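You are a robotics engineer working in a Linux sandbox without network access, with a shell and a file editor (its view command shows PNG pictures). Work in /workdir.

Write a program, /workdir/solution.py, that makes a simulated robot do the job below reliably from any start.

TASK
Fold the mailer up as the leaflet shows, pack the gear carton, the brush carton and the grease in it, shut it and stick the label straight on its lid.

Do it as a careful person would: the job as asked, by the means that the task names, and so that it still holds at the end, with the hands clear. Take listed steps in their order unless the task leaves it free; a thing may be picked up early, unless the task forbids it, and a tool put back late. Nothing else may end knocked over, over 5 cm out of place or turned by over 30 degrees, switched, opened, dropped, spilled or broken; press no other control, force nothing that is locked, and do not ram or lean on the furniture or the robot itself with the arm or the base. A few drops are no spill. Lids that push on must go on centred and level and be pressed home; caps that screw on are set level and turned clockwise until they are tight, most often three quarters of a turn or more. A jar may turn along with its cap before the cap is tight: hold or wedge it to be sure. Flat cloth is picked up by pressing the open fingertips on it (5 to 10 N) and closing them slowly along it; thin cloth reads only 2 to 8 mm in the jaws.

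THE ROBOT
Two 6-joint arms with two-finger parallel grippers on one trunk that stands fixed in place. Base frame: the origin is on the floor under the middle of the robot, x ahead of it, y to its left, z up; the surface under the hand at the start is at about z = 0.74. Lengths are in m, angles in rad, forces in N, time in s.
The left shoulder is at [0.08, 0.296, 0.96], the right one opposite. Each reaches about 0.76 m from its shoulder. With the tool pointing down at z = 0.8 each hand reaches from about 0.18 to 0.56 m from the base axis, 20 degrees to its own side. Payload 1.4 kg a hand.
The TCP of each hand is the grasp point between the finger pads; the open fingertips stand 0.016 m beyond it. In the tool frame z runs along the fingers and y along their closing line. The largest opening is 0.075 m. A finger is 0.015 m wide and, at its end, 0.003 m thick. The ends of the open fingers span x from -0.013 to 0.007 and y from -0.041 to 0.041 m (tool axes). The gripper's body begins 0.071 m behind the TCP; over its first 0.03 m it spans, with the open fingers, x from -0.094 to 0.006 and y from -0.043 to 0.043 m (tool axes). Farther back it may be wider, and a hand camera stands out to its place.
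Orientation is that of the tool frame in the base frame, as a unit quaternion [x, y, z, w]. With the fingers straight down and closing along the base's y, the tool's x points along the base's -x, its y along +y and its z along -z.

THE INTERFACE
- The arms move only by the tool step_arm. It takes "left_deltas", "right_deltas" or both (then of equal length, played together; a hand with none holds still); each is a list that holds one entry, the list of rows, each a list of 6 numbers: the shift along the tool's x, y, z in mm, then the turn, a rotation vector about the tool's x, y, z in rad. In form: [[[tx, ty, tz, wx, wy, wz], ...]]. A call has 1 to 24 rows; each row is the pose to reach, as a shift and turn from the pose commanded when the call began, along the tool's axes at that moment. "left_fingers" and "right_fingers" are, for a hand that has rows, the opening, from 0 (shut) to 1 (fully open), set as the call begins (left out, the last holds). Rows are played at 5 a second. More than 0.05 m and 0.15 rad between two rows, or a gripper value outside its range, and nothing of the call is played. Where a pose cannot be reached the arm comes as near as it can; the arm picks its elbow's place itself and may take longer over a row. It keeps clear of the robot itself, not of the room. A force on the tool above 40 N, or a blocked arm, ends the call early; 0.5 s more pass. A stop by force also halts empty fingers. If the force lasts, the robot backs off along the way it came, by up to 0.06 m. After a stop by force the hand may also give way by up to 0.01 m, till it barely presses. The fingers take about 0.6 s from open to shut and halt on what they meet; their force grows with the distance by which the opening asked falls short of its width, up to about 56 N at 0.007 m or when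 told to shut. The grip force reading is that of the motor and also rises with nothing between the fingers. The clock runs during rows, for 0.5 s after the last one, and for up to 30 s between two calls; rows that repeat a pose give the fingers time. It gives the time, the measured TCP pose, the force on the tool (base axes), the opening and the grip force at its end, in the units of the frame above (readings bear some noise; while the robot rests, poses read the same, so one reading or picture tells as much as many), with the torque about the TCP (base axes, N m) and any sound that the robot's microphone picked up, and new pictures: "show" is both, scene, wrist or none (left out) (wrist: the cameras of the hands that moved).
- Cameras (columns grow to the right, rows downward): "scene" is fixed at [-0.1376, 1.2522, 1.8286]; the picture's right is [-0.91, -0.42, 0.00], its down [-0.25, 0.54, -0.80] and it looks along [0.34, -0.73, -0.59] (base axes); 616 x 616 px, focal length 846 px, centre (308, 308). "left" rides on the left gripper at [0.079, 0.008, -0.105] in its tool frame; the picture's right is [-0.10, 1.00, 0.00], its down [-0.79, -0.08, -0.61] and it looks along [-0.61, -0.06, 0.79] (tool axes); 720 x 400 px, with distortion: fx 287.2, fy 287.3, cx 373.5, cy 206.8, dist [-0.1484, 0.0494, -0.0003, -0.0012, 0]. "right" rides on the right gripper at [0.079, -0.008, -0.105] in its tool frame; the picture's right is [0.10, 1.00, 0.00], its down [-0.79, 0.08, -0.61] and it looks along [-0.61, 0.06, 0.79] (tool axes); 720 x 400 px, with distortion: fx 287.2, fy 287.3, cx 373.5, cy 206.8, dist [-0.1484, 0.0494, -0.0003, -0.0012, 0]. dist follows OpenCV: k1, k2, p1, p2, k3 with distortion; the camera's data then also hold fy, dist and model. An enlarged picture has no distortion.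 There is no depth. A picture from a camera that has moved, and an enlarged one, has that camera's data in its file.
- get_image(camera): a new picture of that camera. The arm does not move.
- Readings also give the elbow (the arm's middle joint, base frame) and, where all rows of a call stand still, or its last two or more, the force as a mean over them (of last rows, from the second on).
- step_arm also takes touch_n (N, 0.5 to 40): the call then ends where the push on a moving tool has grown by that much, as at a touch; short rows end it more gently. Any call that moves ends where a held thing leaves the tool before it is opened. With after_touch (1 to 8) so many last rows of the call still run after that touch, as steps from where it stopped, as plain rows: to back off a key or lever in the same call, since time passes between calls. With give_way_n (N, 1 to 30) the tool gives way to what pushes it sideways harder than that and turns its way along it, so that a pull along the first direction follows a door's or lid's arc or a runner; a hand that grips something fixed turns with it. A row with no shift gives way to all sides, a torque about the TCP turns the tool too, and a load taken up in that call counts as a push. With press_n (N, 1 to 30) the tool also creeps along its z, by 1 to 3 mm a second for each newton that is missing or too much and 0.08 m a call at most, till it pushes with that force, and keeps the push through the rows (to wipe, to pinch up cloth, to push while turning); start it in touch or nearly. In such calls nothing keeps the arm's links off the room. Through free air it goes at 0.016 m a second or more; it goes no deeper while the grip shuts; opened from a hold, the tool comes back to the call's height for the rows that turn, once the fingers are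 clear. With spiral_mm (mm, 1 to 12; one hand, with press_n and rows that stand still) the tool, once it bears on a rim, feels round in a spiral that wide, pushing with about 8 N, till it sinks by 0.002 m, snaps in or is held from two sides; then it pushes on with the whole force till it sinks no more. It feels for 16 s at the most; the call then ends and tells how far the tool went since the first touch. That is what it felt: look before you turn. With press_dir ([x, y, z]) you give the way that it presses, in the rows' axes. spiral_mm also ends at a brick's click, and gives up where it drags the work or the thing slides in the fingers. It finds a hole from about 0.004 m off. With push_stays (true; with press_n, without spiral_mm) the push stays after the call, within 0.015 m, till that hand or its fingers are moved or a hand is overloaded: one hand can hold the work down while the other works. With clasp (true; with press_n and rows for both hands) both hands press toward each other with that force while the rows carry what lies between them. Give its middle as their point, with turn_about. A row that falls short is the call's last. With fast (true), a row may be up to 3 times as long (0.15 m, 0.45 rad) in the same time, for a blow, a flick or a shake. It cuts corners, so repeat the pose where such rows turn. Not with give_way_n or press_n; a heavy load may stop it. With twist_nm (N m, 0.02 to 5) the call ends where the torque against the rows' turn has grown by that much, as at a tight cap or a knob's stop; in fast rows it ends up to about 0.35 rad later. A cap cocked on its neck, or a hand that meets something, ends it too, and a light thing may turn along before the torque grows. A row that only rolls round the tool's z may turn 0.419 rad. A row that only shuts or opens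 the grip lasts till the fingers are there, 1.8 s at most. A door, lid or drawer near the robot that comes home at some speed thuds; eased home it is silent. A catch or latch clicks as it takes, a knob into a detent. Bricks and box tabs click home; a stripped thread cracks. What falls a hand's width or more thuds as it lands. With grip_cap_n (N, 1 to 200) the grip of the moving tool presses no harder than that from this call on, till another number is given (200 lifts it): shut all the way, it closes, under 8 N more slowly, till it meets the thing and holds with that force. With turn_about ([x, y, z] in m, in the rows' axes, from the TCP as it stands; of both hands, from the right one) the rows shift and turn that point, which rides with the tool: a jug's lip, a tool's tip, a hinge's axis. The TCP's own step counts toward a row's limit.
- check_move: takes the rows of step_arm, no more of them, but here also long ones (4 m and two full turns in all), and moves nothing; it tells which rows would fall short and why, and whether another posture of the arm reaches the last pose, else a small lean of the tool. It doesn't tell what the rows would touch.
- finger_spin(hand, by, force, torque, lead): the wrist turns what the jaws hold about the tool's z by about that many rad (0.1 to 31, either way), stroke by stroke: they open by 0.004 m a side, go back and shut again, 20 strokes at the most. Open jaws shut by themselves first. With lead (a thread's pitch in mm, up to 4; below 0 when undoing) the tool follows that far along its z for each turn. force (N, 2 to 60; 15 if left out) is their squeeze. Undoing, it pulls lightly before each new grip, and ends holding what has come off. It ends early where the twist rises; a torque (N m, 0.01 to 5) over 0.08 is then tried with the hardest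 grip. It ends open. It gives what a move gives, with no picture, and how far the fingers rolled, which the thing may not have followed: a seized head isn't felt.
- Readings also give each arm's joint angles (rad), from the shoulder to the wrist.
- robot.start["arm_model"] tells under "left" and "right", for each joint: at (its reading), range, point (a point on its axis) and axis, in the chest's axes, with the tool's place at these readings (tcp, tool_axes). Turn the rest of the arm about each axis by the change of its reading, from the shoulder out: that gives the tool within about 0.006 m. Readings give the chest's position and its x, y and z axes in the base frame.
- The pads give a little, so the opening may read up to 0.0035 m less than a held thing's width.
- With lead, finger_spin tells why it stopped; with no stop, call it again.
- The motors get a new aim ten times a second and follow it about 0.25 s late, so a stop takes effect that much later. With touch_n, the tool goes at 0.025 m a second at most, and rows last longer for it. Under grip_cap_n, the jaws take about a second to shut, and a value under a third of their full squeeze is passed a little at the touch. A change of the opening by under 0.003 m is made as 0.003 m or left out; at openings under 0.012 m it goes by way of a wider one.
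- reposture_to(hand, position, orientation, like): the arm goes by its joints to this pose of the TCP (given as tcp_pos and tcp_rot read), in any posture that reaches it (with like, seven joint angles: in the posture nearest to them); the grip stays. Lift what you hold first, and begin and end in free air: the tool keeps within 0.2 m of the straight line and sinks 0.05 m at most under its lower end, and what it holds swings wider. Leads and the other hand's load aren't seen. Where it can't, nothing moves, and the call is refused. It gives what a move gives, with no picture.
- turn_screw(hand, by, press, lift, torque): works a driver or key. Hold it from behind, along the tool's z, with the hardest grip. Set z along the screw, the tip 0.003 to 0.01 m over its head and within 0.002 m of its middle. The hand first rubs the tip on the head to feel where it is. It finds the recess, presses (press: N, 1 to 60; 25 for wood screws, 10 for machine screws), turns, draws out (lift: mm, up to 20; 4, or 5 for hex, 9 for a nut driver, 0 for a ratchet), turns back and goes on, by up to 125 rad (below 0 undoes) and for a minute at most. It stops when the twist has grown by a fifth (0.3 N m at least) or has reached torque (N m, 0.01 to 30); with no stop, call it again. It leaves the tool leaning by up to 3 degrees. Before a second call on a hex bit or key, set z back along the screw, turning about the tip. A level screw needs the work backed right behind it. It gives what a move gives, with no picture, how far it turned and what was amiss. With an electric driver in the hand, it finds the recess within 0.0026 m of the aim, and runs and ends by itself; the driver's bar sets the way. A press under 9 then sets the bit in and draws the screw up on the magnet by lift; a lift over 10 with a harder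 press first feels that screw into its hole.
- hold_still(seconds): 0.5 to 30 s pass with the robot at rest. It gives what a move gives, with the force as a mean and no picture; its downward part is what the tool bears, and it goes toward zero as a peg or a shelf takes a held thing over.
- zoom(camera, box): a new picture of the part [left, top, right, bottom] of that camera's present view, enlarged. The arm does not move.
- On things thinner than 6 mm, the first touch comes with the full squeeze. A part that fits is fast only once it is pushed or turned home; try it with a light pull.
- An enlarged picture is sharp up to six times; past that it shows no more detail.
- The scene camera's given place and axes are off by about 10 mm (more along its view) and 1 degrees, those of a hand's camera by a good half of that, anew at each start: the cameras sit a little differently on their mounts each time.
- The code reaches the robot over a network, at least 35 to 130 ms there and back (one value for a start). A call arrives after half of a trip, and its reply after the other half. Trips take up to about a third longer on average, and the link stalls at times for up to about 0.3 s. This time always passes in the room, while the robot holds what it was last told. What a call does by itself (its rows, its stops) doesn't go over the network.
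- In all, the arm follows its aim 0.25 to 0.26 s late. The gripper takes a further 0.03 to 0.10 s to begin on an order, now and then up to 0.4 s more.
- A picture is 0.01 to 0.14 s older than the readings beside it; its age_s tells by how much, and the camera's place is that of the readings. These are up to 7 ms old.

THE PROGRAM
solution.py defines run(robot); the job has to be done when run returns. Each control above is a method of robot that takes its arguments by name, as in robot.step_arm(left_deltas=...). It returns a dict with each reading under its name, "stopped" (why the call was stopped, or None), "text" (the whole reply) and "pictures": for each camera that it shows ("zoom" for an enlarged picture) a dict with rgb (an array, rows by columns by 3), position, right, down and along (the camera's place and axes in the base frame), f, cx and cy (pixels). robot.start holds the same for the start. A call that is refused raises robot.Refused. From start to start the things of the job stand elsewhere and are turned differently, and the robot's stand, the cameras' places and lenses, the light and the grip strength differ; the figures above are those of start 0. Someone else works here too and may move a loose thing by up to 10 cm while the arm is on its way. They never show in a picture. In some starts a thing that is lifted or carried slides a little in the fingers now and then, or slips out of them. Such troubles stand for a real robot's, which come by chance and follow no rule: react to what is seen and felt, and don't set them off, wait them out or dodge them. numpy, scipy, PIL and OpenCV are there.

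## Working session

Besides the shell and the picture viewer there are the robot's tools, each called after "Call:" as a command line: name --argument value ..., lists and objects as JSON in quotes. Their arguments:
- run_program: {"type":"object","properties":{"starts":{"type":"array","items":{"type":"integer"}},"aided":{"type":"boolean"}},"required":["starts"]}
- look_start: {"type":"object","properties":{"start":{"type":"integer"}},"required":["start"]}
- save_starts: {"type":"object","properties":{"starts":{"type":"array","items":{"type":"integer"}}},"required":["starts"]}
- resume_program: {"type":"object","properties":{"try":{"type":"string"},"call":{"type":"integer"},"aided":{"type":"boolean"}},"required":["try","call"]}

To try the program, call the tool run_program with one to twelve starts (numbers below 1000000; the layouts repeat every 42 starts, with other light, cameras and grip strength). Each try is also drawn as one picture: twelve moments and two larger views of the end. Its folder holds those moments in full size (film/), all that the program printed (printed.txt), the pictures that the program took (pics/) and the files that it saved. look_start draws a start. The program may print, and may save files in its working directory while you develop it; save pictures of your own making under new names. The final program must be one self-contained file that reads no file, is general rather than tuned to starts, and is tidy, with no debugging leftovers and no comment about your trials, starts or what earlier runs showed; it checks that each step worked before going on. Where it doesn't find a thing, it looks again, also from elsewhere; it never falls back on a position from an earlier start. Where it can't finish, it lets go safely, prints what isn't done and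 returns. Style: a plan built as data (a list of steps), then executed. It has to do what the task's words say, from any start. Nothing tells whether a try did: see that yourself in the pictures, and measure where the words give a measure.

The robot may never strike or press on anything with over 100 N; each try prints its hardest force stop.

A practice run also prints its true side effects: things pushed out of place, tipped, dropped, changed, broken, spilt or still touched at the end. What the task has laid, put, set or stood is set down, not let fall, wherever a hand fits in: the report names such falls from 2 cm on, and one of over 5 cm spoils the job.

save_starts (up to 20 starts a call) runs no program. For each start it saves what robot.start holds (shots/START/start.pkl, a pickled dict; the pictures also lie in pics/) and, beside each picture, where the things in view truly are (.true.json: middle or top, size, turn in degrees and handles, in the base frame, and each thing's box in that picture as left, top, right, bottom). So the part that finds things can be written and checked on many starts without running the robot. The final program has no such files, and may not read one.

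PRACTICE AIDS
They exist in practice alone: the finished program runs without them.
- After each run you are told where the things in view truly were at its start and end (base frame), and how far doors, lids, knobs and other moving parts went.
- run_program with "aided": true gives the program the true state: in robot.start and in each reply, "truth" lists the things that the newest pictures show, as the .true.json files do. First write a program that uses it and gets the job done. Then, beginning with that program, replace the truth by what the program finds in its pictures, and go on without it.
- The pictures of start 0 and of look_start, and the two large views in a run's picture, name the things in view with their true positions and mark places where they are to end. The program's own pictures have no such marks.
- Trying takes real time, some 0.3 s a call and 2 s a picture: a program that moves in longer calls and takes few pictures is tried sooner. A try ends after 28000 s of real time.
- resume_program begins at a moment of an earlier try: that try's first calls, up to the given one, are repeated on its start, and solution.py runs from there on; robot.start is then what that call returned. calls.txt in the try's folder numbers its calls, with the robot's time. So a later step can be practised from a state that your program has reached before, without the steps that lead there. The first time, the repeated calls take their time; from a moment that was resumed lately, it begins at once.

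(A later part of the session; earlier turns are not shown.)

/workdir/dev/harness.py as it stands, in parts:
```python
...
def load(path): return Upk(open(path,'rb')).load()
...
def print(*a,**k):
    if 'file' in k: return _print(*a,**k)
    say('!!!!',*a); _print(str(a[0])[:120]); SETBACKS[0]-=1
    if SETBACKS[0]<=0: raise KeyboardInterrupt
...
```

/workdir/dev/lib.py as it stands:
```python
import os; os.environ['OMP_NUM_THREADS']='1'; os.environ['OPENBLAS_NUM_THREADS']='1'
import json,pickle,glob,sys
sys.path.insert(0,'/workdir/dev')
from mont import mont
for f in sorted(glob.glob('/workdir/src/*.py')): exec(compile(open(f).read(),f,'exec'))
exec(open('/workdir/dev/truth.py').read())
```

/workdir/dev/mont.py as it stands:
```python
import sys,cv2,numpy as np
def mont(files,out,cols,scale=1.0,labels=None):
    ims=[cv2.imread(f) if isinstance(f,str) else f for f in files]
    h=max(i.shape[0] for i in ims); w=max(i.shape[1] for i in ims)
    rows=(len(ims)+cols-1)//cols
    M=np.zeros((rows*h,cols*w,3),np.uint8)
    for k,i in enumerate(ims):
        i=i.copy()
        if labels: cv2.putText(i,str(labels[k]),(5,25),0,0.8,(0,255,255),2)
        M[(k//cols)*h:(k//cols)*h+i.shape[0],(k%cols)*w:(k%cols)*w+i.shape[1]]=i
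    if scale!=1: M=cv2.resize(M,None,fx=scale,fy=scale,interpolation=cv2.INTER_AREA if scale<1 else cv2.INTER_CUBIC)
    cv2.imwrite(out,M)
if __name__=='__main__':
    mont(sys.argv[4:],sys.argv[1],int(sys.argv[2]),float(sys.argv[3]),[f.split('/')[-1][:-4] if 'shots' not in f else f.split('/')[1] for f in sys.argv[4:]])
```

```bash
cd /workdir; cat src/m_job.py src/k_things.py
```

```text
# ---------------------------------------------------------------- the robot at work

def apart(a, b):
    """How far two poses on the bench differ, a turn counting as its sweep at 0.15 m."""
    return max(np.linalg.norm((a - b)[:2, 3]), 0.15 * abs(wrap(heading(a) - heading(b))))


Cargo = namedtuple("Cargo", "name grasp origin")
BOX_INSIDE = np.mgrid[-80:81:4, -48:49:4, 16:17].reshape(3, -1).T * MM


class Job:
    """What the robot knows of the bench, and its means to look and to act."""

    def __init__(self, robot):
        self.rig = Rig(robot)
        self.scene_view = View(robot.start["pictures"]["scene"])
        self.survey = Survey(self.rig.arms, self.scene_view.frame)
        self.room = Room(self.rig.arms)
        self.pilot = Pilot(self.rig, self.room, self.scene_view.frame[:3, 3])
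        self.berths, self.grip, self.anchor, self.cargo, self.packed, self.locked = {}, None, None, None, set(), set()

    # ---- looking

    def camera_pose(self, camera):
        return self.survey.scene if camera == "scene" else self.rig.arms[camera].tip @ self.rig.arms[camera].camera

    def look(self, camera):
        view = self.rig.look(camera)
        view.frame, view.camera = self.camera_pose(camera), camera
        return view

    def zoom(self, points):
        """An enlarged scene picture of these points."""
        side = self.scene_view.rgb.shape[0]
        pixels = np.nan_to_num(self.scene_view.project(points, self.survey.scene))
        half = np.clip(np.ptp(pixels, axis=0).max() / 2 + 12, side / 10, side / 2 - 1)
        middle = np.clip((pixels.min(0) + pixels.max(0)) / 2, half, side - half)
        view = self.rig.zoom("scene", np.r_[middle - half, middle + half])
        view.frame, view.camera = self.survey.scene @ inverse(self.survey.given) @ view.frame, "scene"
        return view

    def look_at(self, name, points, nearest=0.22, farthest=0.36, tried=()):
        self.fly(name, self.pilot.vantage(name, points, nearest, farthest, tried), 0.0, rest=2)
        return self.look(name)

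    def card_points(self, creases=()):
        """Points on the mailer, more of them on what these creases swing."""
        frames = panel_frames(self.room.angles)
        return np.vstack([apply(self.room.box @ frames[name], CARD_POINTS[name][::24 if name in creases else 90])
                          for name in PANELS])

    def sightings(self, *views):
        balls = np.vstack([self.pilot.bulk(name)[0] for name in HANDS]).astype(float)
        return [Sighting(view, balls, 2.5 if view.camera in self.holders else 1.0) for view in views]

    def measure(self, sightings, creases=()):
        """Fit the mailer to some pictures, searching all round if it has been moved; returns the fit if it is sound."""
        room = self.room
        fit = MailerFit(sightings, room.box, room.angles, creases, self.locked)
        if not fit.sound:
            sightings = sightings + self.sightings(self.look("scene"))
            fit = max([fit] + [MailerFit(sightings, box, room.angles, creases, self.locked)
                               for box in likely_places(sightings, room.box, room.angles)], key=lambda fit: fit.score)
        if fit.sound:
            room.box, room.angles = fit.flat, fit.angles
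            return fit

    def inspect(self, name, creases=()):
        """Measure the mailer, and above all these creases, with a free hand's camera and the others.
        What doesn't show well is looked at again from elsewhere."""
        sightings, eyes, unseen, fit = [], [], creases, None
        for _ in range(3):
            points = self.card_points(unseen)
            view = self.look_at(name, points, tried=eyes)
            eyes.append(view.frame[:3, 3])
            sightings = sightings[:1] * bool(fit) + self.sightings(view, self.zoom(points), *map(self.look, self.holders))
            fit = self.measure(sightings, creases)
            unseen = fit.unseen(creases) if fit else creases
            if fit and (not unseen or len(eyes) > 1):
                break
        if not fit:
            raise Failed("the mailer can't be made out")

    def notice(self, name, view):
        """Look for an item or the label in a picture, near its last place first."""
        kind, room = KINDS[name], self.room
        last = room.items[name].frame if name in room.items else room.label if name == "label" else None
        place = None if last is None else spot(view, kind, last[:2, 3] - 0.06, last[:2, 3] + 0.06)
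        if place is None:
            place = spot(view, kind, (0.18, -0.6), (0.78, 0.6))
        if place is None:
            return False
        if name == "label":
            place = place @ flat_pose(0, 0, np.pi * (place[0, 1] < 0))
            room.label = place @ pose([0, -LABEL_LENGTH / 2, kind.size[2]])
            room.feeder = Thing(place @ pose([0, 0.0425, 0]), (0.12, 0.118, 0.075))
        else:
            turned = 0.0 if last is None else heading(last) - heading(place)
            turned = turned if kind.ring is not None else np.pi * round(turned / np.pi)
            room.items[name] = Thing(place @ flat_pose(0, 0, turned), kind.size)
        return True

    def find(self, name):
        """Search for an item or the label: at its last place, from the scene camera, then all over the bench."""
        known = self.room.label if name == "label" else self.room.items[name].frame if name in self.room.items else None
        side = self.rig.arms[LABELLER if name == "label" else PACKER].side

        def from_hand(place):
            return self.look_at(HANDS[int(place[1] < 0)], place + _disc(140, 0)[::2], 0.25, 0.42)

        def from_scene():
            for hand in HANDS:
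                self.park(hand)
            self.rig.wait(0.5)
            return self.look("scene")

        looks = [partial(from_hand, known[:3, 3])] * 2 if known is not None else []
        looks += [from_scene] + [partial(from_hand, np.array([x, y * side, BENCH + 0.03]))
                                 for y in (0.4, 0.15, -0.1, -0.35) for x in (0.32, 0.56)]
        for look in looks:
            with suppress(Failed):
                if self.notice(name, look()):
                    return
        raise Failed(f"the {name} is nowhere to be seen")

    # ---- moving

    @property
    def holders(self):
        return [self.grip.cast.hand(role) for role in self.grip.hold.roles] if self.grip else []

    def park(self, name):
        if name not in self.berths:
            self.berths[name] = self.pilot.berth(name)
        if np.abs(self.rig.arms[name].aim - self.berths[name]).max() > 0.05:
            self.pilot.fly(name, self.berths[name], 0.0, rest=0)

    def make_way(self, name, tips):
        """Park the other hand if it is idle and in the way of these poses."""
        other = other_hand(name)
        q = self.rig.arms[name].linkage.joints(np.array(tips))
        if other not in self.holders and (ball_gaps(self.pilot.bulk(name, q, 0.04), self.pilot.bulk(other)) < 0.03).any():
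            self.park(other)

    def fly(self, name, goal, width=None, rest=0):
        self.make_way(name, [blend(self.rig.arms[name].aim, goal, 0.5), goal])
        self.pilot.fly(name, goal, width, rest)

    def play(self, moves, frame=None):
        """Play moves given in a frame: the box's unless told otherwise, and for a hand that holds on, its anchor."""
        frame, clicks = self.room.box if frame is None else frame, self.rig.clicks
        frames = {name: self.anchor if name in self.holders and self.grip.hold is not BACKSTOP else frame for name in HANDS}
        movers = [name for name in HANDS if any(name in move.paths for move in moves)]
        if len(movers) == 1:
            self.make_way(movers[0], [frames[movers[0]] @ tip for move in moves for tip, _ in move.paths[movers[0]]])
        arrived = set(self.holders)
        for move in moves:
            if move.clicks and self.rig.clicks >= clicks + move.clicks:
                continue
            paths = {name: [(frames[name] @ tip, frames[name][:3, :3] @ push) for tip, push in path]
                     for name, path in move.paths.items()}
            for name in [name for name in paths if name not in arrived]:
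                arrived.add(name)
                if np.abs(self.rig.arms[name].aim - paths[name][0][0]).max() > 0.05:
                    self.pilot.fly(name, paths[name][0][0], move.fingers.get(name))
            self.rig.move(paths, move.pace, move.fingers, **move.options)
            self.room.angles = {**self.room.angles, **move.card}
            for name, path in paths.items():
                self.verify(name, move, *path[-1])
                if move.taps:
                    frames[name] = self.room.box = self.feel(name, path[-1][0], move.taps) @ frames[name]
            if move.dwell:
                self.rig.wait(move.dwell)

    def verify(self, name, move, tip, push):
        arm = self.rig.arms[name]
        if move.exact:
            self.rig.settle(name, tip, push)
        if move.firm and name not in self.holders and np.linalg.norm((arm.aim - arm.tip)[:3, 3]) > 0.012:
            raise Failed(f"the {name} hand slid off")
        if move.span and not move.span[0] < arm.width < move.span[1]:
            raise Failed(f"the {name} hand has no proper grip")

    def feel(self, name, over, offsets):
        """Tap the card at these offsets ahead of a pose till the fingertips sink into slots; returns the shift to there."""
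        arm, heights = self.rig.arms[name], []
        for offset in offsets:
            shift = pose(-unit(over[:3, 0] * [1, 1, 0]) * offset * MM)
            down = raised(shift @ over, -3)
            self.rig.move({name: [shift @ over, shift @ over, down, (down, press(4))]}, 0.005, rest=2)
            heights.append(arm.tip[2, 3])
            if heights[-1] < np.median(heights[:-1] or heights) - 1 * MM:
                return shift
            self.rig.move({name: [down, shift @ over]}, 0.005, rest=0)
        raise Failed(f"the {name} hand doesn't find the slots")

    def approach(self, name, moves):
        """Go to where a hand's moves begin and look at the mailer from there, since someone may have moved it."""
        first = next(move for move in moves if name in move.paths)
        for _ in range(3):
            seen = self.room.box
            self.fly(name, seen @ first.paths[name][0][0], 0.0, rest=2)
            if not self.measure(self.sightings(self.look(name), self.zoom(self.card_points()))):
                self.inspect(name)
            if apart(seen, self.room.box) < 0.015:
                break

    def take(self, grip):
        if grip == self.grip:
            return
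        self.leave()
        if grip.hold:
            cast, hold = grip
            self.approach(cast.hand(HOLDER), cast.moves(hold.take(cast.angles(self.room.angles))))
            self.play(cast.moves(hold.take(cast.angles(self.room.angles))))
            self.grip, self.anchor = grip, self.room.box

    def leave(self):
        if self.grip:
            self.play(self.grip.cast.moves(self.grip.hold.leave(self.grip.cast.angles(self.room.angles))))
            self.grip = None

    def carry(self, leg):
        """Take the mailer along a leg of its route, and correct what it then is off by."""
        cast, hold = leg.grip
        self.take(leg.grip)
        if WORKER not in hold.roles:
            self.park(cast.worker)
        for boxes in (leg.boxes[1:], leg.boxes[-1:]):
            mirror = MIRROR if cast.side < 0 else np.eye(4)
            shifts = [inverse(self.anchor) @ box @ inverse(self.room.box) @ self.anchor for box in boxes]
            self.play(cast.moves([hold.carry([mirror @ shift @ mirror for shift in shifts])]))
            self.anchor, self.room.box = self.anchor @ shifts[-1], boxes[-1]
            self.play(cast.moves(hold.take(self.room.angles)[-1:]))
            if WORKER in hold.roles:
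                self.leave()
            self.inspect(cast.worker)
            if self.grip is None or apart(self.room.box, boxes[-1]) < 0.006:
                break

    def pick_up(self, name, choose):
        """Hover over an item till it is seen to lie still, then lift it. Choose gives a grasp and what goes with it."""
        for _ in range(4):
            grasp, rest = choose()
            planned, cast = self.room.items[name].frame, Cast(grasp.hand, 1)
            self.play(cast.moves([hover_move(grasp.tip, grasp.width)]), planned @ grasp.skew)
            if not self.notice(name, self.look(grasp.hand)):
                self.find(name)
            elif apart(planned, self.room.items[name].frame) < 0.02:
                place = self.room.items[name].frame @ grasp.skew
                self.play(cast.moves(pick_moves(grasp.tip, grasp.width)), place)
                self.pilot.loads[grasp.hand], self.cargo = ITEM_LOAD, Cargo(name, grasp, place)
                del self.room.items[name]
                return rest
        raise Failed(f"the {name} doesn't lie where it was seen")

    def unload(self):
        self.pilot.loads[self.cargo.grasp.hand], self.cargo = NO_LOAD, None

    def put_on_bench(self, place):
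        name, grasp, _ = self.cargo
        self.play(Cast(grasp.hand, 1).moves(put_moves(grasp.tip, grasp.width, 35)), place)
        self.unload()
        self.room.items[name] = Thing(place, KINDS[name].size)

    def set_aside(self, name, box, angles, sweeps):
        self.leave()
        self.put_on_bench(self.pick_up(name, partial(side_place, self.room, name, box, angles, sweeps)))

    def locate(self, name):
        """Find out where an item that has left the hand has got to: into the box, or else onto the bench."""
        inside, eyes = apply(self.room.box, BOX_INSIDE), []
        for _ in range(2 if len(self.locked) == 2 * len(LOCKED) else 0):
            view = self.look_at(min(HANDS, key=self.pilot.distance_to_box), inside[::23], 0.2, 0.3, eyes)
            eyes.append(view.frame[:3, 3])
            if KINDS[name].shows(view.colours(view.project(inside)[None])).sum() > 18:
                self.packed.add(name)
                return
        self.find(name)
        if (np.abs(apply(inverse(self.room.box), self.room.items[name].frame[:3, 3])) < BOX_INSIDE.max(0))[:2].all() and eyes:
            self.packed.add(name)
            del self.room.items[name]

    # ---- after a setback

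    def lift_clear(self, name):
        """Take the load off a hand that is near something, open it unless it carries, and lift it."""
        arm = self.rig.arms[name]
        if self.pilot.gaps(name, arm.posture[None], arm.width)[0] < 0.02:
            width = min(arm.width + 0.018, 0.075) if arm.width > 0.0005 else 0.0
            with suppress(Failed):
                self.rig.move({name: arm.tip}, fingers={} if len(self.pilot.loads[name]) else {name: width}, grip_cap_n=200, rest=2)
            way = UP if len(self.pilot.loads[name]) else unit(UP - arm.aim[:3, 2])
            for _ in range(3):
                with suppress(Failed):
                    self.rig.move({name: pose(0.025 * way) @ arm.aim}, 0.013, rest=0)

    def let_go(self):
        """Free both hands: the mailer is set down, and an item that is still in the fingers goes back to its place."""
        if self.cargo:
            arm = self.rig.arms[self.cargo.grasp.hand]
            if arm.width < self.cargo.grasp.width + 0.004:
                self.rig.move({arm.name: arm.aim}, fingers={arm.name: 0.0}, grip_cap_n=18, rest=6)
            if not 0.012 < arm.width < self.cargo.grasp.width + 0.004:
                self.unload()
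        holder = self.grip.cast.hand(HOLDER) if self.grip and WORKER not in self.grip.hold.roles else None
        for name in HANDS:
            if name != holder:
                self.lift_clear(name)
        if holder:
            held = self.rig.arms[holder].aim @ inverse(self.grip.cast.tip(self.grip.hold.tip))
            if held[2, 2] > 0.98 and apart(held, self.anchor) > 0.02:
                self.anchor = self.room.box = flat_pose(*held[:2, 3], heading(held), self.anchor[2, 3])
            try:
                self.leave()
            except Failed:
                self.lift_clear(holder)
        self.grip = None
        if self.cargo:
            self.put_on_bench(self.cargo.origin)

    def take_stock(self, creases):
        """Look the mailer over, and find any item that has gone astray."""
        self.inspect(min((name for name in HANDS if not len(self.pilot.loads[name])), key=self.pilot.distance_to_box), creases)
        for name in ITEMS:
            if name not in self.room.items and name not in self.packed:
                self.locate(name)


# ---------------------------------------------------------------- finding the things on the bench

def _cuboid(x, y, z):
    return np.array([(i * x / 2, j * y / 2, k * z) for i in (1, -1) for j in (1, -1) for k in (0, 1)]) * MM


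def _disc(diameter, z):
    return np.array([(np.cos(a) * diameter / 2, np.sin(a) * diameter / 2, z) for a in np.arange(32) * np.pi / 16]) * MM


def orange(rgb):
    return (rgb[..., 0] - rgb[..., 1]) / (rgb[..., 0] + rgb[..., 1] + 20)


def blue(rgb):
    return (rgb[..., 2] - rgb[..., 1]) / (rgb[..., 2] + rgb[..., 1] + 20)


def white(rgb):
    return rgb.min(-1) / 255


def vivid_green(rgb):
    return (rgb[..., 1] - rgb[..., ::2].max(-1)) / (rgb[..., 1] + 20)


# shape: the points, from the middle of the thing's foot, whose outline shows in the tint once 3.5 mm are pared off.
# shows: which pixels are of a colour that only this thing has.
Kind = namedtuple("Kind", "size shape tint levels ring shows")
PARING, GREYS = 3.5 * MM, (0.26, 0.34, 0.43, 0.53, 0.64, 0.76)
KINDS = {
    "gear carton": Kind((0.056, 0.040, 0.020), _cuboid(49, 33, 20), orange, (0.03, 0.1, 0.17, 0.22), None,
                        lambda rgb: orange(rgb) > 0.225),
    "brush carton": Kind((0.050, 0.034, 0.018), _cuboid(43, 27, 18), blue, (-0.02, 0.02, 0.06, 0.11), None,
                         lambda rgb: blue(rgb) > 0.08),
    "grease": Kind((0.042, 0.042, 0.020), _disc(28, 20), white, GREYS, np.vstack([_disc(39.5, 20), _disc(42, 18)]),
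                   lambda rgb: (vivid_green(rgb) > 0.1) | (white(rgb) > 0.62) & (np.abs(orange(rgb)) < 0.04)),
    "label": Kind((0.056, 0.080, 0.0752), _cuboid(49, 73, 0) + UP * 0.0752, white, GREYS, None, None),
}
ITEMS = ("gear carton", "brush carton", "grease")
YAWS = np.arange(0, 180, 0.5) * DEG
COMPASS = np.array([np.cos(np.arange(48) * np.pi / 24), np.sin(np.arange(48) * np.pi / 24)])


def match_outline(outline, eye, shape, ground):
    """The pose at which a shape shows this outline on the plane of its top, and the misfit."""
    middle = np.r_[(outline.min(0) + outline.max(0)) / 2, ground]
    rays = shape @ turns(2, -YAWS) + middle - eye
    shown = (eye + rays * (ground + shape[:, 2].max() - eye[2]) / rays[..., 2:])[..., :2]
    misfit = (outline @ COMPASS).max(0) - (shown @ COMPASS).max(1)
    shift = misfit @ COMPASS.T * 2 / COMPASS.shape[1]
    rest = misfit - shift @ COMPASS
    rest = np.sqrt(rest.var(1) + (0.4 * rest.mean(1)) ** 2)
    k = rest.argmin()
    return flat_pose(*middle[:2] + shift[k], YAWS[k], ground), rest[k]


def spot(view, kind, low, high, ground=BENCH):
    """The pose of the best match of a thing between two corners of the bench, or None."""
    eye, best = view.frame[:3, 3], (None, 1.0)
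    low, high = np.array(low) - 0.05, np.array(high) + 0.05
    cell = max(0.5 * MM, np.sqrt(np.prod(high - low)) / 800)
    rgb, seen = top_view(view, view.frame, ground + kind.size[2], low, ((high - low) / cell).astype(int)[::-1], cell)
    tint, area = kind.tint(rgb), np.prod(np.ptp(kind.shape[:, :2], axis=0)) / cell ** 2
    for level in kind.levels:
        mask = ((tint > level) & seen).astype(np.uint8)
        cv2.drawContours(mask, cv2.findContours(mask, cv2.RETR_EXTERNAL, cv2.CHAIN_APPROX_SIMPLE)[0], -1, 1, -1)
        core = cv2.distanceTransform(mask, cv2.DIST_L2, cv2.DIST_MASK_PRECISE) > PARING / cell
        for contour in cv2.findContours(core.astype(np.uint8), cv2.RETR_EXTERNAL, cv2.CHAIN_APPROX_SIMPLE)[0]:
            hull = cv2.convexHull(contour)
            if not (0.45 * area < cv2.contourArea(hull) < min(3 * area, 1.25 * cv2.contourArea(contour))):
                continue
            place, misfit = match_outline(low + hull[:, 0] * cell, eye, kind.shape, ground)
            if kind.ring is not None:
                ring = view.colours(view.project(apply(place, kind.ring))[None])
                misfit += np.percentile(vivid_green(ring), 80) < 0.26
            if misfit < min(best[1], 0.9 * MM + 0.5 * np.linalg.norm(eye - place[:3, 3]) / view.f[0]):
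                best = place, misfit
    return best[0]


def bench_limits(views):
    """The x of the bench's front edge, and the leaflet that stands at its back; None for what doesn't show."""
    cell, origin, shape = 0.003, np.array([0.08, -0.6]), (400, 280)
    bench, paper, trim = np.zeros((3,) + shape, bool)
    for view in views:
        rgb, seen = top_view(view, view.frame, BENCH, origin, shape, cell)
        green = is_bench(rgb) & (vivid_green(rgb) < 0.27) & (rgb[..., 0] < 0.85 * rgb[..., 1]) & seen
        pale = (rgb.min(-1) > 0.72 * rgb.max(-1)) & (rgb.max(-1) > 100) & seen & ~green
        bench |= cv2.morphologyEx(green.astype(np.uint8), cv2.MORPH_OPEN, np.ones((5, 5), np.uint8)) > 0
        paper |= pale & ~np.roll(pale, 1, 1) & np.roll(pale, -2, 1) & np.roll(green, 3, 1) & np.roll(green, 6, 1)
        ridge = rgb[..., 0] - np.maximum(np.roll(rgb[..., 0], 2, 1), np.roll(rgb[..., 0], -2, 1) + 8) > 10
        trim |= ridge & ~is_card(rgb) & np.roll(seen, 3, 1) & np.roll(green, -3, 1) & np.roll(green, -6, 1)
    votes = (trim | np.roll(trim, -1, 1)).sum(0)[:120]
    edge = origin[0] + (votes.argmax() + 1) * cell if votes.max() > 35 else None
    points = origin + cell * np.argwhere(paper)[:, ::-1]
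    points = points[(points[:, 0] > 0.5) & (np.abs(points[:, 1]) < 0.35)]
    lines = []
    for yaw in np.arange(-20, 20.1, 0.5) * DEG:
        steps = (points @ [np.cos(yaw), np.sin(yaw)] / cell).astype(int)
        votes = np.convolve(np.bincount(steps, minlength=320), [0.7, 1, 0.7], "same")
        lines += [(count, (step + 0.5) * cell, yaw) for step, count in enumerate(votes) if count > 35]
    if not lines:
        return edge, None
    nearest = min(distance for count, distance, _ in lines if count > 0.55 * max(lines)[0])
    _, distance, yaw = max(line for line in lines if line[1] < nearest + 0.02)
    foot = flat_pose(0, 0, yaw, BENCH) @ pose([distance, 0, 0])
    across = np.arange(-0.5, 0.5, cell)
    cells = ((apply(foot, np.c_[0 * across + 0.012, across, 0 * across])[:, :2] - origin) / cell).astype(int)
    free = across[bench[cells[:, 1].clip(0, shape[0] - 1), cells[:, 0].clip(0, shape[1] - 1)]]
    local = apply(inverse(foot), np.c_[points, np.zeros(len(points))])
    middle = np.median(local[np.abs(local[:, 0]) < 0.005, 1])
    first, last = free[free < middle - 0.05].max(initial=-0.35), free[free > middle + 0.05].min(initial=0.35)
    return edge, Thing(foot @ pose([0.075, (first + last) / 2, 0]), (0.15, last - first + 0.02, 0.3))
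```

```bash
cd /workdir; cat dev/harness.py dev/truth.py; cat dev/data.py; ls runs/077_start20/pics | head -80; grep -n "notice\|Setback\|!!!!" runs/077_start20/log.txt | head -40
```

```text
import sys,types,time,io,traceback,hashlib
SINGLES=['FLOOR_PIN','FLAP_PIN','WALL_PINCH','TUCK_PINCH','BACKSTOP','CLASP','NO_PUSH','NO_LOAD']
def _singles(): return {**{n:globals()[n] for n in SINGLES},'B0':BRIDGES[0],'B1':BRIDGES[1]}
class Pk(pickle.Pickler):
    def persistent_id(s,o):
        if isinstance(o,Spy): return 'spy'
        if isinstance(o,(type,types.FunctionType)) and globals().get(o.__name__) is o: return 'g:'+o.__name__
        for n,v in s.singles.items():
            if v is o: return n
class Upk(pickle.Unpickler):
    def persistent_load(s,k): return globals().get('SPY') if k=='spy' else globals()[k[2:]] if k[:2]=='g:' else _singles()[k]
def dump(o,path):
    with open(path,'wb') as f: p=Pk(f); p.singles=_singles(); p.dump(o)
def load(path): return Upk(open(path,'rb')).load()
def say(*a):
    with open('log.txt','a') as f: print(*a,file=f)
def short(k): return ''.join(w[0] for w in k.split()) if ' ' in k else k
def fmt(v,d=0): return '['+' '.join(f'{x:.{d}f}' for x in v)+']'
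class Spy:
    def __init__(s,robot,n=0):
        s._r=robot; s.n=n; s.start=robot.start; s.Refused=robot.Refused; s.truth={}; s.pics=0; s.seen(robot.start)
    def seen(s,r):
        s.now={t['name']:t for t in r.get('truth',[])}; s.truth.update(s.now); s.t=r.get('t',getattr(s,'t',0))
    def __getattr__(s,name):
        def call(**kw):
            if time.time()-T0>REAL_LIMIT: raise KeyboardInterrupt
            r=getattr(s._r,name)(**kw); s.n+=1; s.seen(r); s.pics+=name in('zoom','get_image')
            if r.get('stopped'): say('   !!',s.n,r['stopped'][:90])
            for line in r['text'].split('\n'):
                if 'sound' in line or 'heard' in line or 'click' in line or 'thud' in line or 'reach' in line: say('   >>',s.n,line[:120])
            return r
        return call
    def angles(s): return {NAMES[k]:t['now'] for k,t in s.truth.items() if k in NAMES}
def tbox(job,th=None):
    th=SPY.truth if th is None else th
    if 'mailer' not in th: return None
    keep={n:t for n,t in SPY.now.items() if n=='mailer' or NAMES.get(n) in('front','back','left outer','right outer')}
    T=true_box(keep) if len(keep)>=3 and 'mailer' in keep else flat_pose(*th['mailer']['centre'][:2],th['mailer']['yaw']*DEG,0.7414)
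    T=getattr(job,'gauge',np.eye(4))@T; T[2,3]=BENCH+CARD/2; return T
def pos(T): return fmt([T[0,3]*1e3,T[1,3]*1e3,wrap(heading(T)+np.pi/2)/DEG])
def off(A,B): D=inverse(A)@B; return fmt(np.r_[D[:2,3]*1e3,heading(D)/DEG],1)
def wrap_method(cls,name,before=None,after=None):
    old=getattr(cls,name)
    def new(s,*a,**k):
        if before: before(s,*a,**k)
        r=old(s,*a,**k)
        if after: after(s,r,*a,**k)
        return r
    setattr(cls,name,new)
def tag_view(rig,view,*a,**k): view.call=SPY.n; view.truth=dict(SPY.now)
wrap_method(Rig,'look',after=tag_view); wrap_method(Rig,'zoom',after=tag_view)
EXPECT={}
def angle_text(a,ref=None):
    return ' '.join(f'{short(k)}={v:.0f}' for k,v in a.items() if abs(v-EXPECT.get(k,0))>1.5)
def log_verify(job,name,move,tip,push):
    if 'DRY' in globals(): return
    a=job.rig.arms[name]; B=job.room.box; t=''
    if SPY.now:
        now={NAMES[k]:v['now'] for k,v in SPY.now.items() if k in NAMES}; t=angle_text(now); EXPECT.update({k:v for k,v in now.items() if abs(v-EXPECT.get(k,0))>1.5})
        if 'mailer' in SPY.now: t+=' box'+off(B,tbox(job))+(f" tilt {SPY.now['mailer'].get('tilt')}" if SPY.now['mailer'].get('tilt') else '')
    say('     .',SPY.n,name[0].upper(),fmt(apply(inverse(B),a.tip[:3,3])*1e3+[0,0,1.4]),'m'+fmt(B[:3,:3].T@(a.aim-a.tip)[:3,3]*1e3),'F'+fmt(B[:3,:3].T@a.force),f'w{a.width*1e3:.1f}',t)
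wrap_method(Job,'verify',before=log_verify)
def record(job,kind,views,**more):
    if 'DRY' in globals(): return
    rec=dict(kind=kind,n=SPY.n,views=[dict(call=v.call,camera=v.camera,frame=v.frame,truth=v.truth) for v in views],box=job.room.box,angles=dict(job.room.angles),
        balls={h:job.pilot.bulk(h)[0] for h in HANDS},tips={h:a.tip for h,a in job.rig.arms.items()},widths={h:a.width for h,a in job.rig.arms.items()},
        tbox=tbox(job),tangles=SPY.angles(),gauge=getattr(job,'gauge',None),holders=job.holders,phase=PHASE[0],items={k:v.frame for k,v in job.room.items.items()},label=job.room.label,**more)
    with open('records.pkl','ab') as f: pickle.dump(rec,f)
PHASE=['']
_measure=Job.measure
class FakeFit:
    def unseen(s,c): return []
def measure(job,sightings,creases=()):
    if 'DRY' in globals(): return FakeFit()
    views=[s.view for s in sightings]
    record(job,'measure',views,creases=list(creases),locked=set(job.locked),vballs=[s.balls for s in sightings],doubts=[s.doubt for s in sightings]); before=job.room.box
    t0=time.process_time(); fit=_measure(job,sightings,creases); text=f'{time.process_time()-t0:.1f}s '
    text+=f'sc {fit.score:.0f} ag {fit.agreement:.2f} '+''.join(f'?{short(k)} ' for k in fit.unseen(creases)) if fit else 'UNSOUND '
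    if SPY.truth:
        ta=SPY.angles(); text+='err'+off(tbox(job),job.room.box)+' '+' '.join(f'{short(k)}={v:.0f}({ta[k]:.0f})' for k,v in job.room.angles.items() if k in ta and (abs(v-ta[k])>4 or k in creases))
    else: text+=' '.join(f'{short(k)}={v:.0f}' for k,v in job.room.angles.items() if k in creases)
    say('   measure',[v.call for v in views],pos(job.room.box),'moved'+off(before,job.room.box),text)
    return fit
Job.measure=measure
def log_locate(job,r,item):
    t=SPY.truth.get(item); say('   located',item,item in job.packed,t and hasattr(job,'gauge') and fmt(apply(inverse(tbox(job)),apply(job.gauge,t['centre']))*1e3),t and t.get('tilt'))
wrap_method(Job,'locate',after=log_locate)
_sol=Stick.seen_on_lid
def sol(job):
    r=_sol(job); say('   on lid',None if r is None else off(np.eye(4),r),SPY.n); return r
Stick.seen_on_lid=staticmethod(sol)
def describe(grip): return f"{grip.cast.worker[0].upper()}{grip.cast.side:+d} {type(grip.hold).__name__ if grip.hold else '-'}"
def log_route(f,r):
    say(f'   route {time.process_time()-f.t0:.1f}s from',pos(f.job.room.box))
    for ph,st in list(zip(f.plan,f.stops))[:ROUTE_LINES[0]]: say('       ',ph.title[:30].ljust(30),describe(st.grip),pos(st.box),f'{st.rehearsal.margins(f.job.room,st.box[None])[0]*1e3:.0f}',[describe(l.grip)+f' {len(l.boxes)}' for l in st.legs] or '')
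    ROUTE_LINES[0]=3
ROUTE_LINES=[20]
wrap_method(Foreman,'route',before=lambda f:setattr(f,'t0',time.process_time()),after=log_route)
def checkpoint(f):
    title=f.plan[0].title
    if title!=PHASE[0]:
        PHASE[0]=title; say(f'## {title} | call {SPY.n} t {SPY.t:.0f} pics {SPY.pics} cpu {time.process_time():.0f} real {time.time()-T0:.0f}')
        if STOP_AT and title.startswith(STOP_AT): raise KeyboardInterrupt
        if 'DRY' not in globals() and SAVE:
            for st in f.stops:
                for r in [st.rehearsal]+[l.rehearsal for l in st.legs]: r.fields={}
            rp=f.job.rig.reply; f.job.rig.reply=None; dump((f.job,f.stops,len(f.plan),SPY.n,SPY.truth),f'ck_{SPY.n}.pkl'); f.job.rig.reply=rp
wrap_method(Foreman,'arrive',before=checkpoint)
wrap_method(Job,'take',before=lambda j,g:g!=j.grip and g.hold and say('  take',describe(g),SPY.n))
wrap_method(Job,'carry',before=lambda j,l:say('  carry to',pos(l.boxes[-1]),SPY.n))
wrap_method(Job,'set_aside',before=lambda j,n,*a:say('  set aside',n,SPY.n),after=lambda j,r,n,*a:say('  put at',pos(j.room.items[n].frame)))
wrap_method(Job,'feel',after=lambda j,r,*a:say('   felt',fmt(r[:3,3]*1e3,1),SPY.n))
_jf=Arm.joints_for
def jf(s,tip,near):
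    q,m=_jf(s,tip,near)
    if m<0.03: say('   reach',s.name,round(m,3),fmt(q,2),'near',fmt(near,2),'ideal',fmt(s.linkage.joints(tip[None])[0],2),'err',fmt(s.errors[:6],2))
    return q,m
Arm.joints_for=jf
wrap_method(Job,'let_go',before=lambda j:say('  let go',SPY.n))
def log_notice(j,r,name,view):
    t=view.truth.get(name); T=j.room.label@pose([0,0.04,0]) if name=='label' and r else j.room.items[name].frame if r else None
    say('   notice',name,view.call,r and pos(T),off(j.gauge@flat_pose(*t['centre'][:2],t['yaw']*DEG),T) if r and t and hasattr(j,'gauge') else '')
wrap_method(Job,'notice',after=log_notice)
for c_ in(Fold,Pack,Stick): wrap_method(c_,'perform',before=lambda s,j,g,a:say('  do',getattr(getattr(s,'script',None),'__name__',getattr(s,'item','label')),getattr(s,'fixed','') or '',describe(g),'try',a,SPY.n))
_print=print
def print(*a,**k):
    if 'file' in k: return _print(*a,**k)
    say('!!!!',*a); _print(str(a[0])[:120]); SETBACKS[0]-=1
    if SETBACKS[0]<=0: raise KeyboardInterrupt
_get_ready=get_ready
def get_ready(job):
    if RESUME: return
    key=hashlib.md5(np.array(SPY.start['pictures']['scene']['position']).tobytes()).hexdigest()[:8]+'.pkl' if CACHE else ''
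    if CACHE and os.path.exists('/workdir/dev/cache/'+key):
        old=load('/workdir/dev/cache/'+key)
        for h,a in job.rig.arms.items(): a.mount=old.rig.arms[h].mount; a.set_errors(old.rig.arms[h].errors); a.resync()
        job.survey.__dict__.update({**old.survey.__dict__,'arms':job.rig.arms}); job.room.__dict__.update({**old.room.__dict__,'arms':job.rig.arms})
        job.pilot.ceiling=BENCH+0.06
        for h in HANDS: job.park(h)
        job.pilot.ceiling=BENCH; job.look('scene')
    else:
        _get_ready(job)
        if CACHE: rp=job.rig.reply; job.rig.reply=None; dump(job,'cache_'+key); job.rig.reply=rp
    if SPY.truth: job.gauge=job.room.box@inverse(true_box(SPY.truth)); say('gauge',off(true_box(SPY.truth),job.room.box))
    r=job.room; say('edge',round(r.edge,3),'leaflet',pos(r.leaflet.frame),r.leaflet.size.round(2),'pinch',label_pinch_for(r))
_run=run; _Job=Job; _Foreman=Foreman; RESUME=None; STOP_AT=None; SAVE=True; CK=None
def find_ck(st):
    import glob
    for f in sorted(glob.glob('/workdir/runs/*/ck_*.pkl'),reverse=True):
        n=f.split('ck_')[1][:-4]; c=os.path.dirname(f)+'/calls.txt'
        t=[float(l.split()[1]) for l in open(c) if l.split()[0]==n] if os.path.exists(c) else []
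        if t and abs(t[0]-st['t'])<0.11:
            r=load(f); job=r[0]; say('resumed',f)
            for s in('left','right'):
                if s+' outer' in job.locked: job.locked|={s+' front ear',s+' back ear'}; job.room.angles={**job.room.angles,s+' front ear':90,s+' back ear':90}
            return r
    raise Exception('no checkpoint at t=%s'%st['t'])
def run(robot):
    global SPY,T0,RESUME
    SPY=Spy(robot); T0=time.time()
    if robot.start['t']>0:
        job,stops,count,SPY.n,truth=RESUME=find_ck(robot.start); SPY.truth={**truth,**SPY.truth}; job.rig.reply=robot.start
        for h,a in job.rig.arms.items(): assert np.abs(a.read[:3,3]-robot.start[h+'_tcp_pos']).max()<0.002 or 'text' in robot.start,'wrong call'
        _Job.__new__=staticmethod(lambda cls,*a:job); _Job.__init__=lambda s,r:None
        def init(s,job,plan): s.job,s.plan,s.stops=job,list(plan)[-count:],(stops if KEEP_ROUTE else [])
        _Foreman.__init__=init
    try: _run(SPY)
    except KeyboardInterrupt: pass
    except Exception: say(traceback.format_exc()); raise
    finally: say(f'## end call {SPY.n} t {SPY.t:.0f} pics {SPY.pics} cpu {time.process_time():.0f} real {time.time()-T0:.0f}')
KEEP_ROUTE=True; CACHE=False; REAL_LIMIT=1e9; SETBACKS=[99]

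import json,pickle,os
np.set_printoptions(precision=2,suppress=True,linewidth=200)
def true_things(s):
    th={}
    for c in ['scene','left','right']:
        for t in json.load(open(f'/workdir/shots/{s%42}/pics/000_{c}.true.json'))['things']: th[t['name']]=t
    return th
NAMES={'mailer front wall':'front','mailer back wall':'back','mailer lid':'lid','mailer tuck flap':'tuck'}
for s_ in('left','right'):
    for a_,b_ in(('front ear',)*2,('back ear',)*2,('outer wall','outer'),('wall top','top'),('inner wall','inner'),('lid wing','wing')): NAMES[f'mailer {s_} {a_}']=f'{s_} {b_}'
PIV={'front':(0,-56.5),'back':(0,56.5),'lid':(0,114.5),'tuck':(0,224.2)}
for g_,s_ in((1,'right'),(-1,'left')):
    for n_,p_ in {'front ear':(90,-86.2),'back ear':(90,86.15),'outer':(93.2,0),'top':(151.3,0),'inner':(158.1,0),'wing':(82.2,167.7)}.items(): PIV[s_+' '+n_]=(g_*p_[0],p_[1])
def true_box(th):
    A=[(0,0)];B=[th['mailer']['centre'][:2]]
    for n,t in th.items():
        if n in NAMES: A.append(PIV[NAMES[n]]);B.append(t['pivot'][:2])
    A=np.array(A)*MM;B=np.array(B); a=A-A.mean(0);b=B-B.mean(0)
    yaw=np.arctan2((a[:,0]*b[:,1]-a[:,1]*b[:,0]).sum(),(a*b).sum())
    T=flat_pose(0,0,yaw,0.7414); T[:2,3]=B.mean(0)-T[:2,:2]@A.mean(0); return T
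def draw_rim(view,frame,S=2):
    im=cv2.resize(view.rgb[...,::-1],None,fx=S,fy=S,interpolation=cv2.INTER_CUBIC)
    for p in view.project(RIM_POINTS,frame):
        if np.isfinite(p).all() and abs(p).max()<3000: cv2.circle(im,tuple(np.round(((p+.5)*S-.5)*16).astype(int)),12,(255,0,255),-1,cv2.LINE_AA,4)
    return im
exec(open('/workdir/dev/lib.py').read())
import glob,json,pickle
from PIL import Image
def records(run):
    d=f'/workdir/runs/{run}'; out=[]
    calls=[int(l.split()[0]) for l in open(d+'/calls.txt') if l.split()[-1] in('get_image','zoom')]
    files=sorted([f for f in glob.glob(d+'/pics/*.png') if not os.path.basename(f).startswith('000')],key=lambda f:int(os.path.basename(f).split('_')[0]))
    fn=dict(zip(calls[-len(files):],files))
    with open(d+'/records.pkl','rb') as f:
        try:
            while 1:
                r=pickle.load(f); r['run']=run
                for v in r['views']: v['file']=fn[v['call']]
                out.append(r)
        except EOFError: pass
    return out
def view_of(v):
    p=json.load(open(v['file'][:-4]+'.json')); p['rgb']=np.array(Image.open(v['file']).convert('RGB')); w=View(p); w.frame=v['frame']; w.camera=v['camera']; return w
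def overlay(view,box,angles,colour=(0,255,255),img=None,k=1):
    img=cv2.resize(view.rgb,None,fx=k,fy=k,interpolation=cv2.INTER_CUBIC) if img is None else img
    fr={n:box@f for n,f in panel_frames(angles).items()}
    for n,(*_,o) in PANELS.items():
        p,_=_edge_samples(o,2.5); P=apply(fr[n],np.c_[p*MM,0*p[:,0]]); P=P[~card_hides(fr,view.frame[:3,3],P,2*MM)]
        for u in view.project(P):
            if np.isfinite(u).all(): cv2.circle(img,(int((u[0]+.5)*k),int((u[1]+.5)*k)),0,colour,-1)
    return img
def sheet(imgs,cols,path,h=400):
    imgs=[cv2.resize(i,None,fx=h/i.shape[0],fy=h/i.shape[0],interpolation=cv2.INTER_AREA) if i.shape[0]!=h else i for i in imgs]
    rows=[np.hstack(imgs[i:i+cols]) for i in range(0,len(imgs),cols)]; w=max(r.shape[1] for r in rows)
    Image.fromarray(np.vstack([np.pad(r,((0,0),(0,w-r.shape[1]),(0,0))) for r in rows])).save(path)
000_left.json
000_left.png
000_right.json
000_right.png
000_scene.json
000_scene.png
005_scene.json
005_scene.png
006_zoom.json
006_zoom.png
007_scene.json
007_scene.png
011_left.json
011_left.png
013_left.json
013_left.png
016_left.json
016_left.png
018_left.json
018_left.png
021_left.json
021_left.png
023_left.json
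023_left.png
026_left.json
026_left.png
030_left.json
030_left.png
032_left.json
032_left.png
034_left.json
034_left.png
037_left.json
037_left.png
039_left.json
039_left.png
046_right.json
046_right.png
049_right.json
049_right.png
051_right.json
051_right.png
055_right.json
055_right.png
059_right.json
059_right.png
062_right.json
062_right.png
064_right.json
064_right.png
068_right.json
068_right.png
070_right.json
070_right.png
072_right.json
072_right.png
075_right.json
075_right.png
077_right.json
077_right.png
081_scene.json
081_scene.png
083_scene.json
083_scene.png
085_left.json
085_left.png
087_left.json
087_left.png
090_left.json
090_left.png
092_left.json
092_left.png
094_right.json
094_right.png
097_right.json
097_right.png
099_right.json
099_right.png
101_right.json
101_right.png
1:   notice gear carton 65 False 
2:   notice brush carton 65 False 
3:   notice grease 65 False 
4:   notice label 65 [368 -350 30] 
5:   notice gear carton 67 False 
6:   notice gear carton 69 False 
7:   notice gear carton 71 False 
8:   notice gear carton 73 False 
9:   notice gear carton 75 False 
10:   notice gear carton 77 False 
11:   notice gear carton 79 False 
12:   notice gear carton 81 False 
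13:   notice gear carton 83 False 
14:!!!! Stopped because the gear carton is nowhere to be seen. Not done: the whole job.
```

```bash
cd /workdir; cat src/n_survey.py; python3 dev/mont.py /tmp/m.png 3 0.8 runs/077_start20/pics/000_scene.png runs/077_start20/pics/081_scene.png shots/20/pics/000_scene.png runs/077_start20/pics/085_left.png runs/077_start20/pics/087_left.png runs/077_start20/pics/090_left.png; python3 -c "
import json
for t in json.load(open('shots/20/pics/000_scene.true.json'))['things']:
    if not t['name'].startswith('mailer '): print(t)
"
```

```text
# ---------------------------------------------------------------- getting to know the bench and the arms

def sight_blank(job, view, camera):
    """If a picture shows the flat blank, add it to the survey; returns how far from its known place it seemed."""
    survey = job.survey
    found = lock_on_blank(view, view.frame, survey.blank() if survey.places else None)
    if not found:
        return None
    seen = view.frame @ inverse(found[0])
    if not survey.places:
        survey.new_place(seen)
    off = apart(seen, survey.blank())
    if camera == "scene" and off > 0.005 and any(sighting[0] == "scene" for sighting in survey.sightings):
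        survey.new_place(seen)
    elif camera != "scene" and off > 0.02 and len(survey.sightings) > 3:
        sight_blank(job, job.look("scene"), "scene")
    survey.add(camera, *found)
    survey.solve()
    job.room.box = survey.blank()
    return off


def find_blank(job):
    """Find the flat blank in the first pictures, park the hands and look again."""
    views = {camera: View(picture) for camera, picture in job.rig.robot.start["pictures"].items()}
    for camera in ("scene",) + HANDS:
        sight_blank(job, views[camera], camera)
    job.pilot.ceiling = BENCH + 0.06
    for name in HANDS:
        job.park(name)
    job.rig.wait(0.5)
    sight_blank(job, job.look("scene"), "scene")
    for name in HANDS * 2:
        if job.room.box is None:
            sight_blank(job, job.look_at(name, [0.4, 0, BENCH] + _disc(400, 0), 0.3, 0.42), name)
    if job.room.box is None:
        raise Failed("the mailer is nowhere to be seen")
    sight_blank(job, job.zoom(job.card_points()), "scene")


def note_limits(job, views):
    edge, leaflet = bench_limits(views)
    job.room.edge = edge or TRUNK[0].frame[0, 3] + TRUNK[0].half[0] + 0.02
    job.room.leaflet = leaflet or Thing(job.room.box @ flat_pose(0, 0, -heading(job.room.box)) @ pose([0.38, 0, 0]), (0.15, 0.7, 0.3))


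def calibrate(job, name, pictures=12):
    """Look at the blank from the postures that tell most about an arm's errors; returns the pictures."""
    arm, random, count = job.rig.arms[name], job.pilot.random, 2500
    places = random.uniform([0.24, -0.08, 0.83], [0.52, 0.26, 0.90], (count, 3)) * [1, arm.side, 1]
    radials = np.degrees(np.arctan2(*(places[:, :2] - arm.linkage.foot).T[::-1]))
    stances = random.uniform([-100, 0, -140], [100, 50, 140], (count, 3)) + radials[:, None] * [1, 0, 1]
    tips = np.array([pose(place, tool_axes(*stance)) for place, stance in zip(places, stances)])
    tips = tips[in_wrist_view(tips @ arm.camera, apply(job.room.box, RIM_POINTS[::4])).mean(1) > 0.5]
    tips, postures = job.pilot.usable(name, tips, 0.025, 120)
    slopes = [arm.camera_model(q)[1] / np.array([6e-4] * 3 + [1.5e-3] * 3)[:, None] for q in postures]
    first, views, used = HANDS.index(name) * len(ERROR_MEAN), [], np.zeros(len(tips), bool)
    while len(views) < pictures and used.sum() < min(len(tips), 2 * pictures):
        covariance = job.survey.covariance[first:, first:][:len(ERROR_MEAN), :len(ERROR_MEAN)]
        gains = np.array([np.linalg.slogdet(np.eye(6) + slope @ covariance @ slope.T)[1] for slope in slopes])
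        k = (gains - 0.3 * job.pilot.effort(name, postures) - 99 * used).argmax()
        used[k] = True
        with suppress(Failed):
            job.fly(name, tips[k], 0.0, rest=2)
            view = job.look(name)
            if sight_blank(job, view, name) is not None:
                view.frame = job.camera_pose(name)
                views.append(view)
    job.park(name)
    return views


def get_ready(job):
    """Measure the bench, the arms' errors and the places of all things."""
    find_blank(job)
    note_limits(job, [job.look("scene")])
    views = [view for name in HANDS for view in calibrate(job, name)[-5:]]
    job.rig.wait(0.5)
    views.append(job.look("scene"))
    sight_blank(job, views[-1], "scene")
    note_limits(job, views)
    missing = [name for name in KINDS if not job.notice(name, views[-1])]
    for name in sorted(missing, key=lambda name: name != "label"):
        job.find(name)
    job.pilot.ceiling = BENCH
{'name': 'mailer', 'centre': [0.27, -0.018, 0.741], 'size': [0.186, 0.113, 0.003], 'yaw': -114.0, 'tilt': 0, 'foot_top_z': [0.74, 0.743], 'box': [319, 358, 349, 411]}
{'name': 'gear carton', 'centre': [0.234, 0.213, 0.75], 'size': [0.056, 0.04, 0.02], 'yaw': 106.0, 'tilt': 0, 'foot_top_z': [0.74, 0.76], 'box': [242, 324, 263, 342]}
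{'name': 'brush carton', 'centre': [0.448, 0.149, 0.749], 'size': [0.05, 0.034, 0.018], 'yaw': 31.0, 'tilt': 0, 'foot_top_z': [0.74, 0.758], 'box': [333, 313, 356, 333]}
{'name': 'grease', 'centre': [0.288, 0.322, 0.75], 'size': [0.042, 0.042, 0.02], 'yaw': 68.0, 'tilt': 0, 'foot_top_z': [0.74, 0.76], 'box': [239, 300, 257, 316]}
{'name': 'label', 'centre': [0.36, -0.353, 0.815], 'size': [0.056, 0.08, 0.0], 'yaw': -60.0, 'tilt': 0, 'foot_top_z': [0.815, 0.816], 'box': [432, 412, 479, 447]}
```

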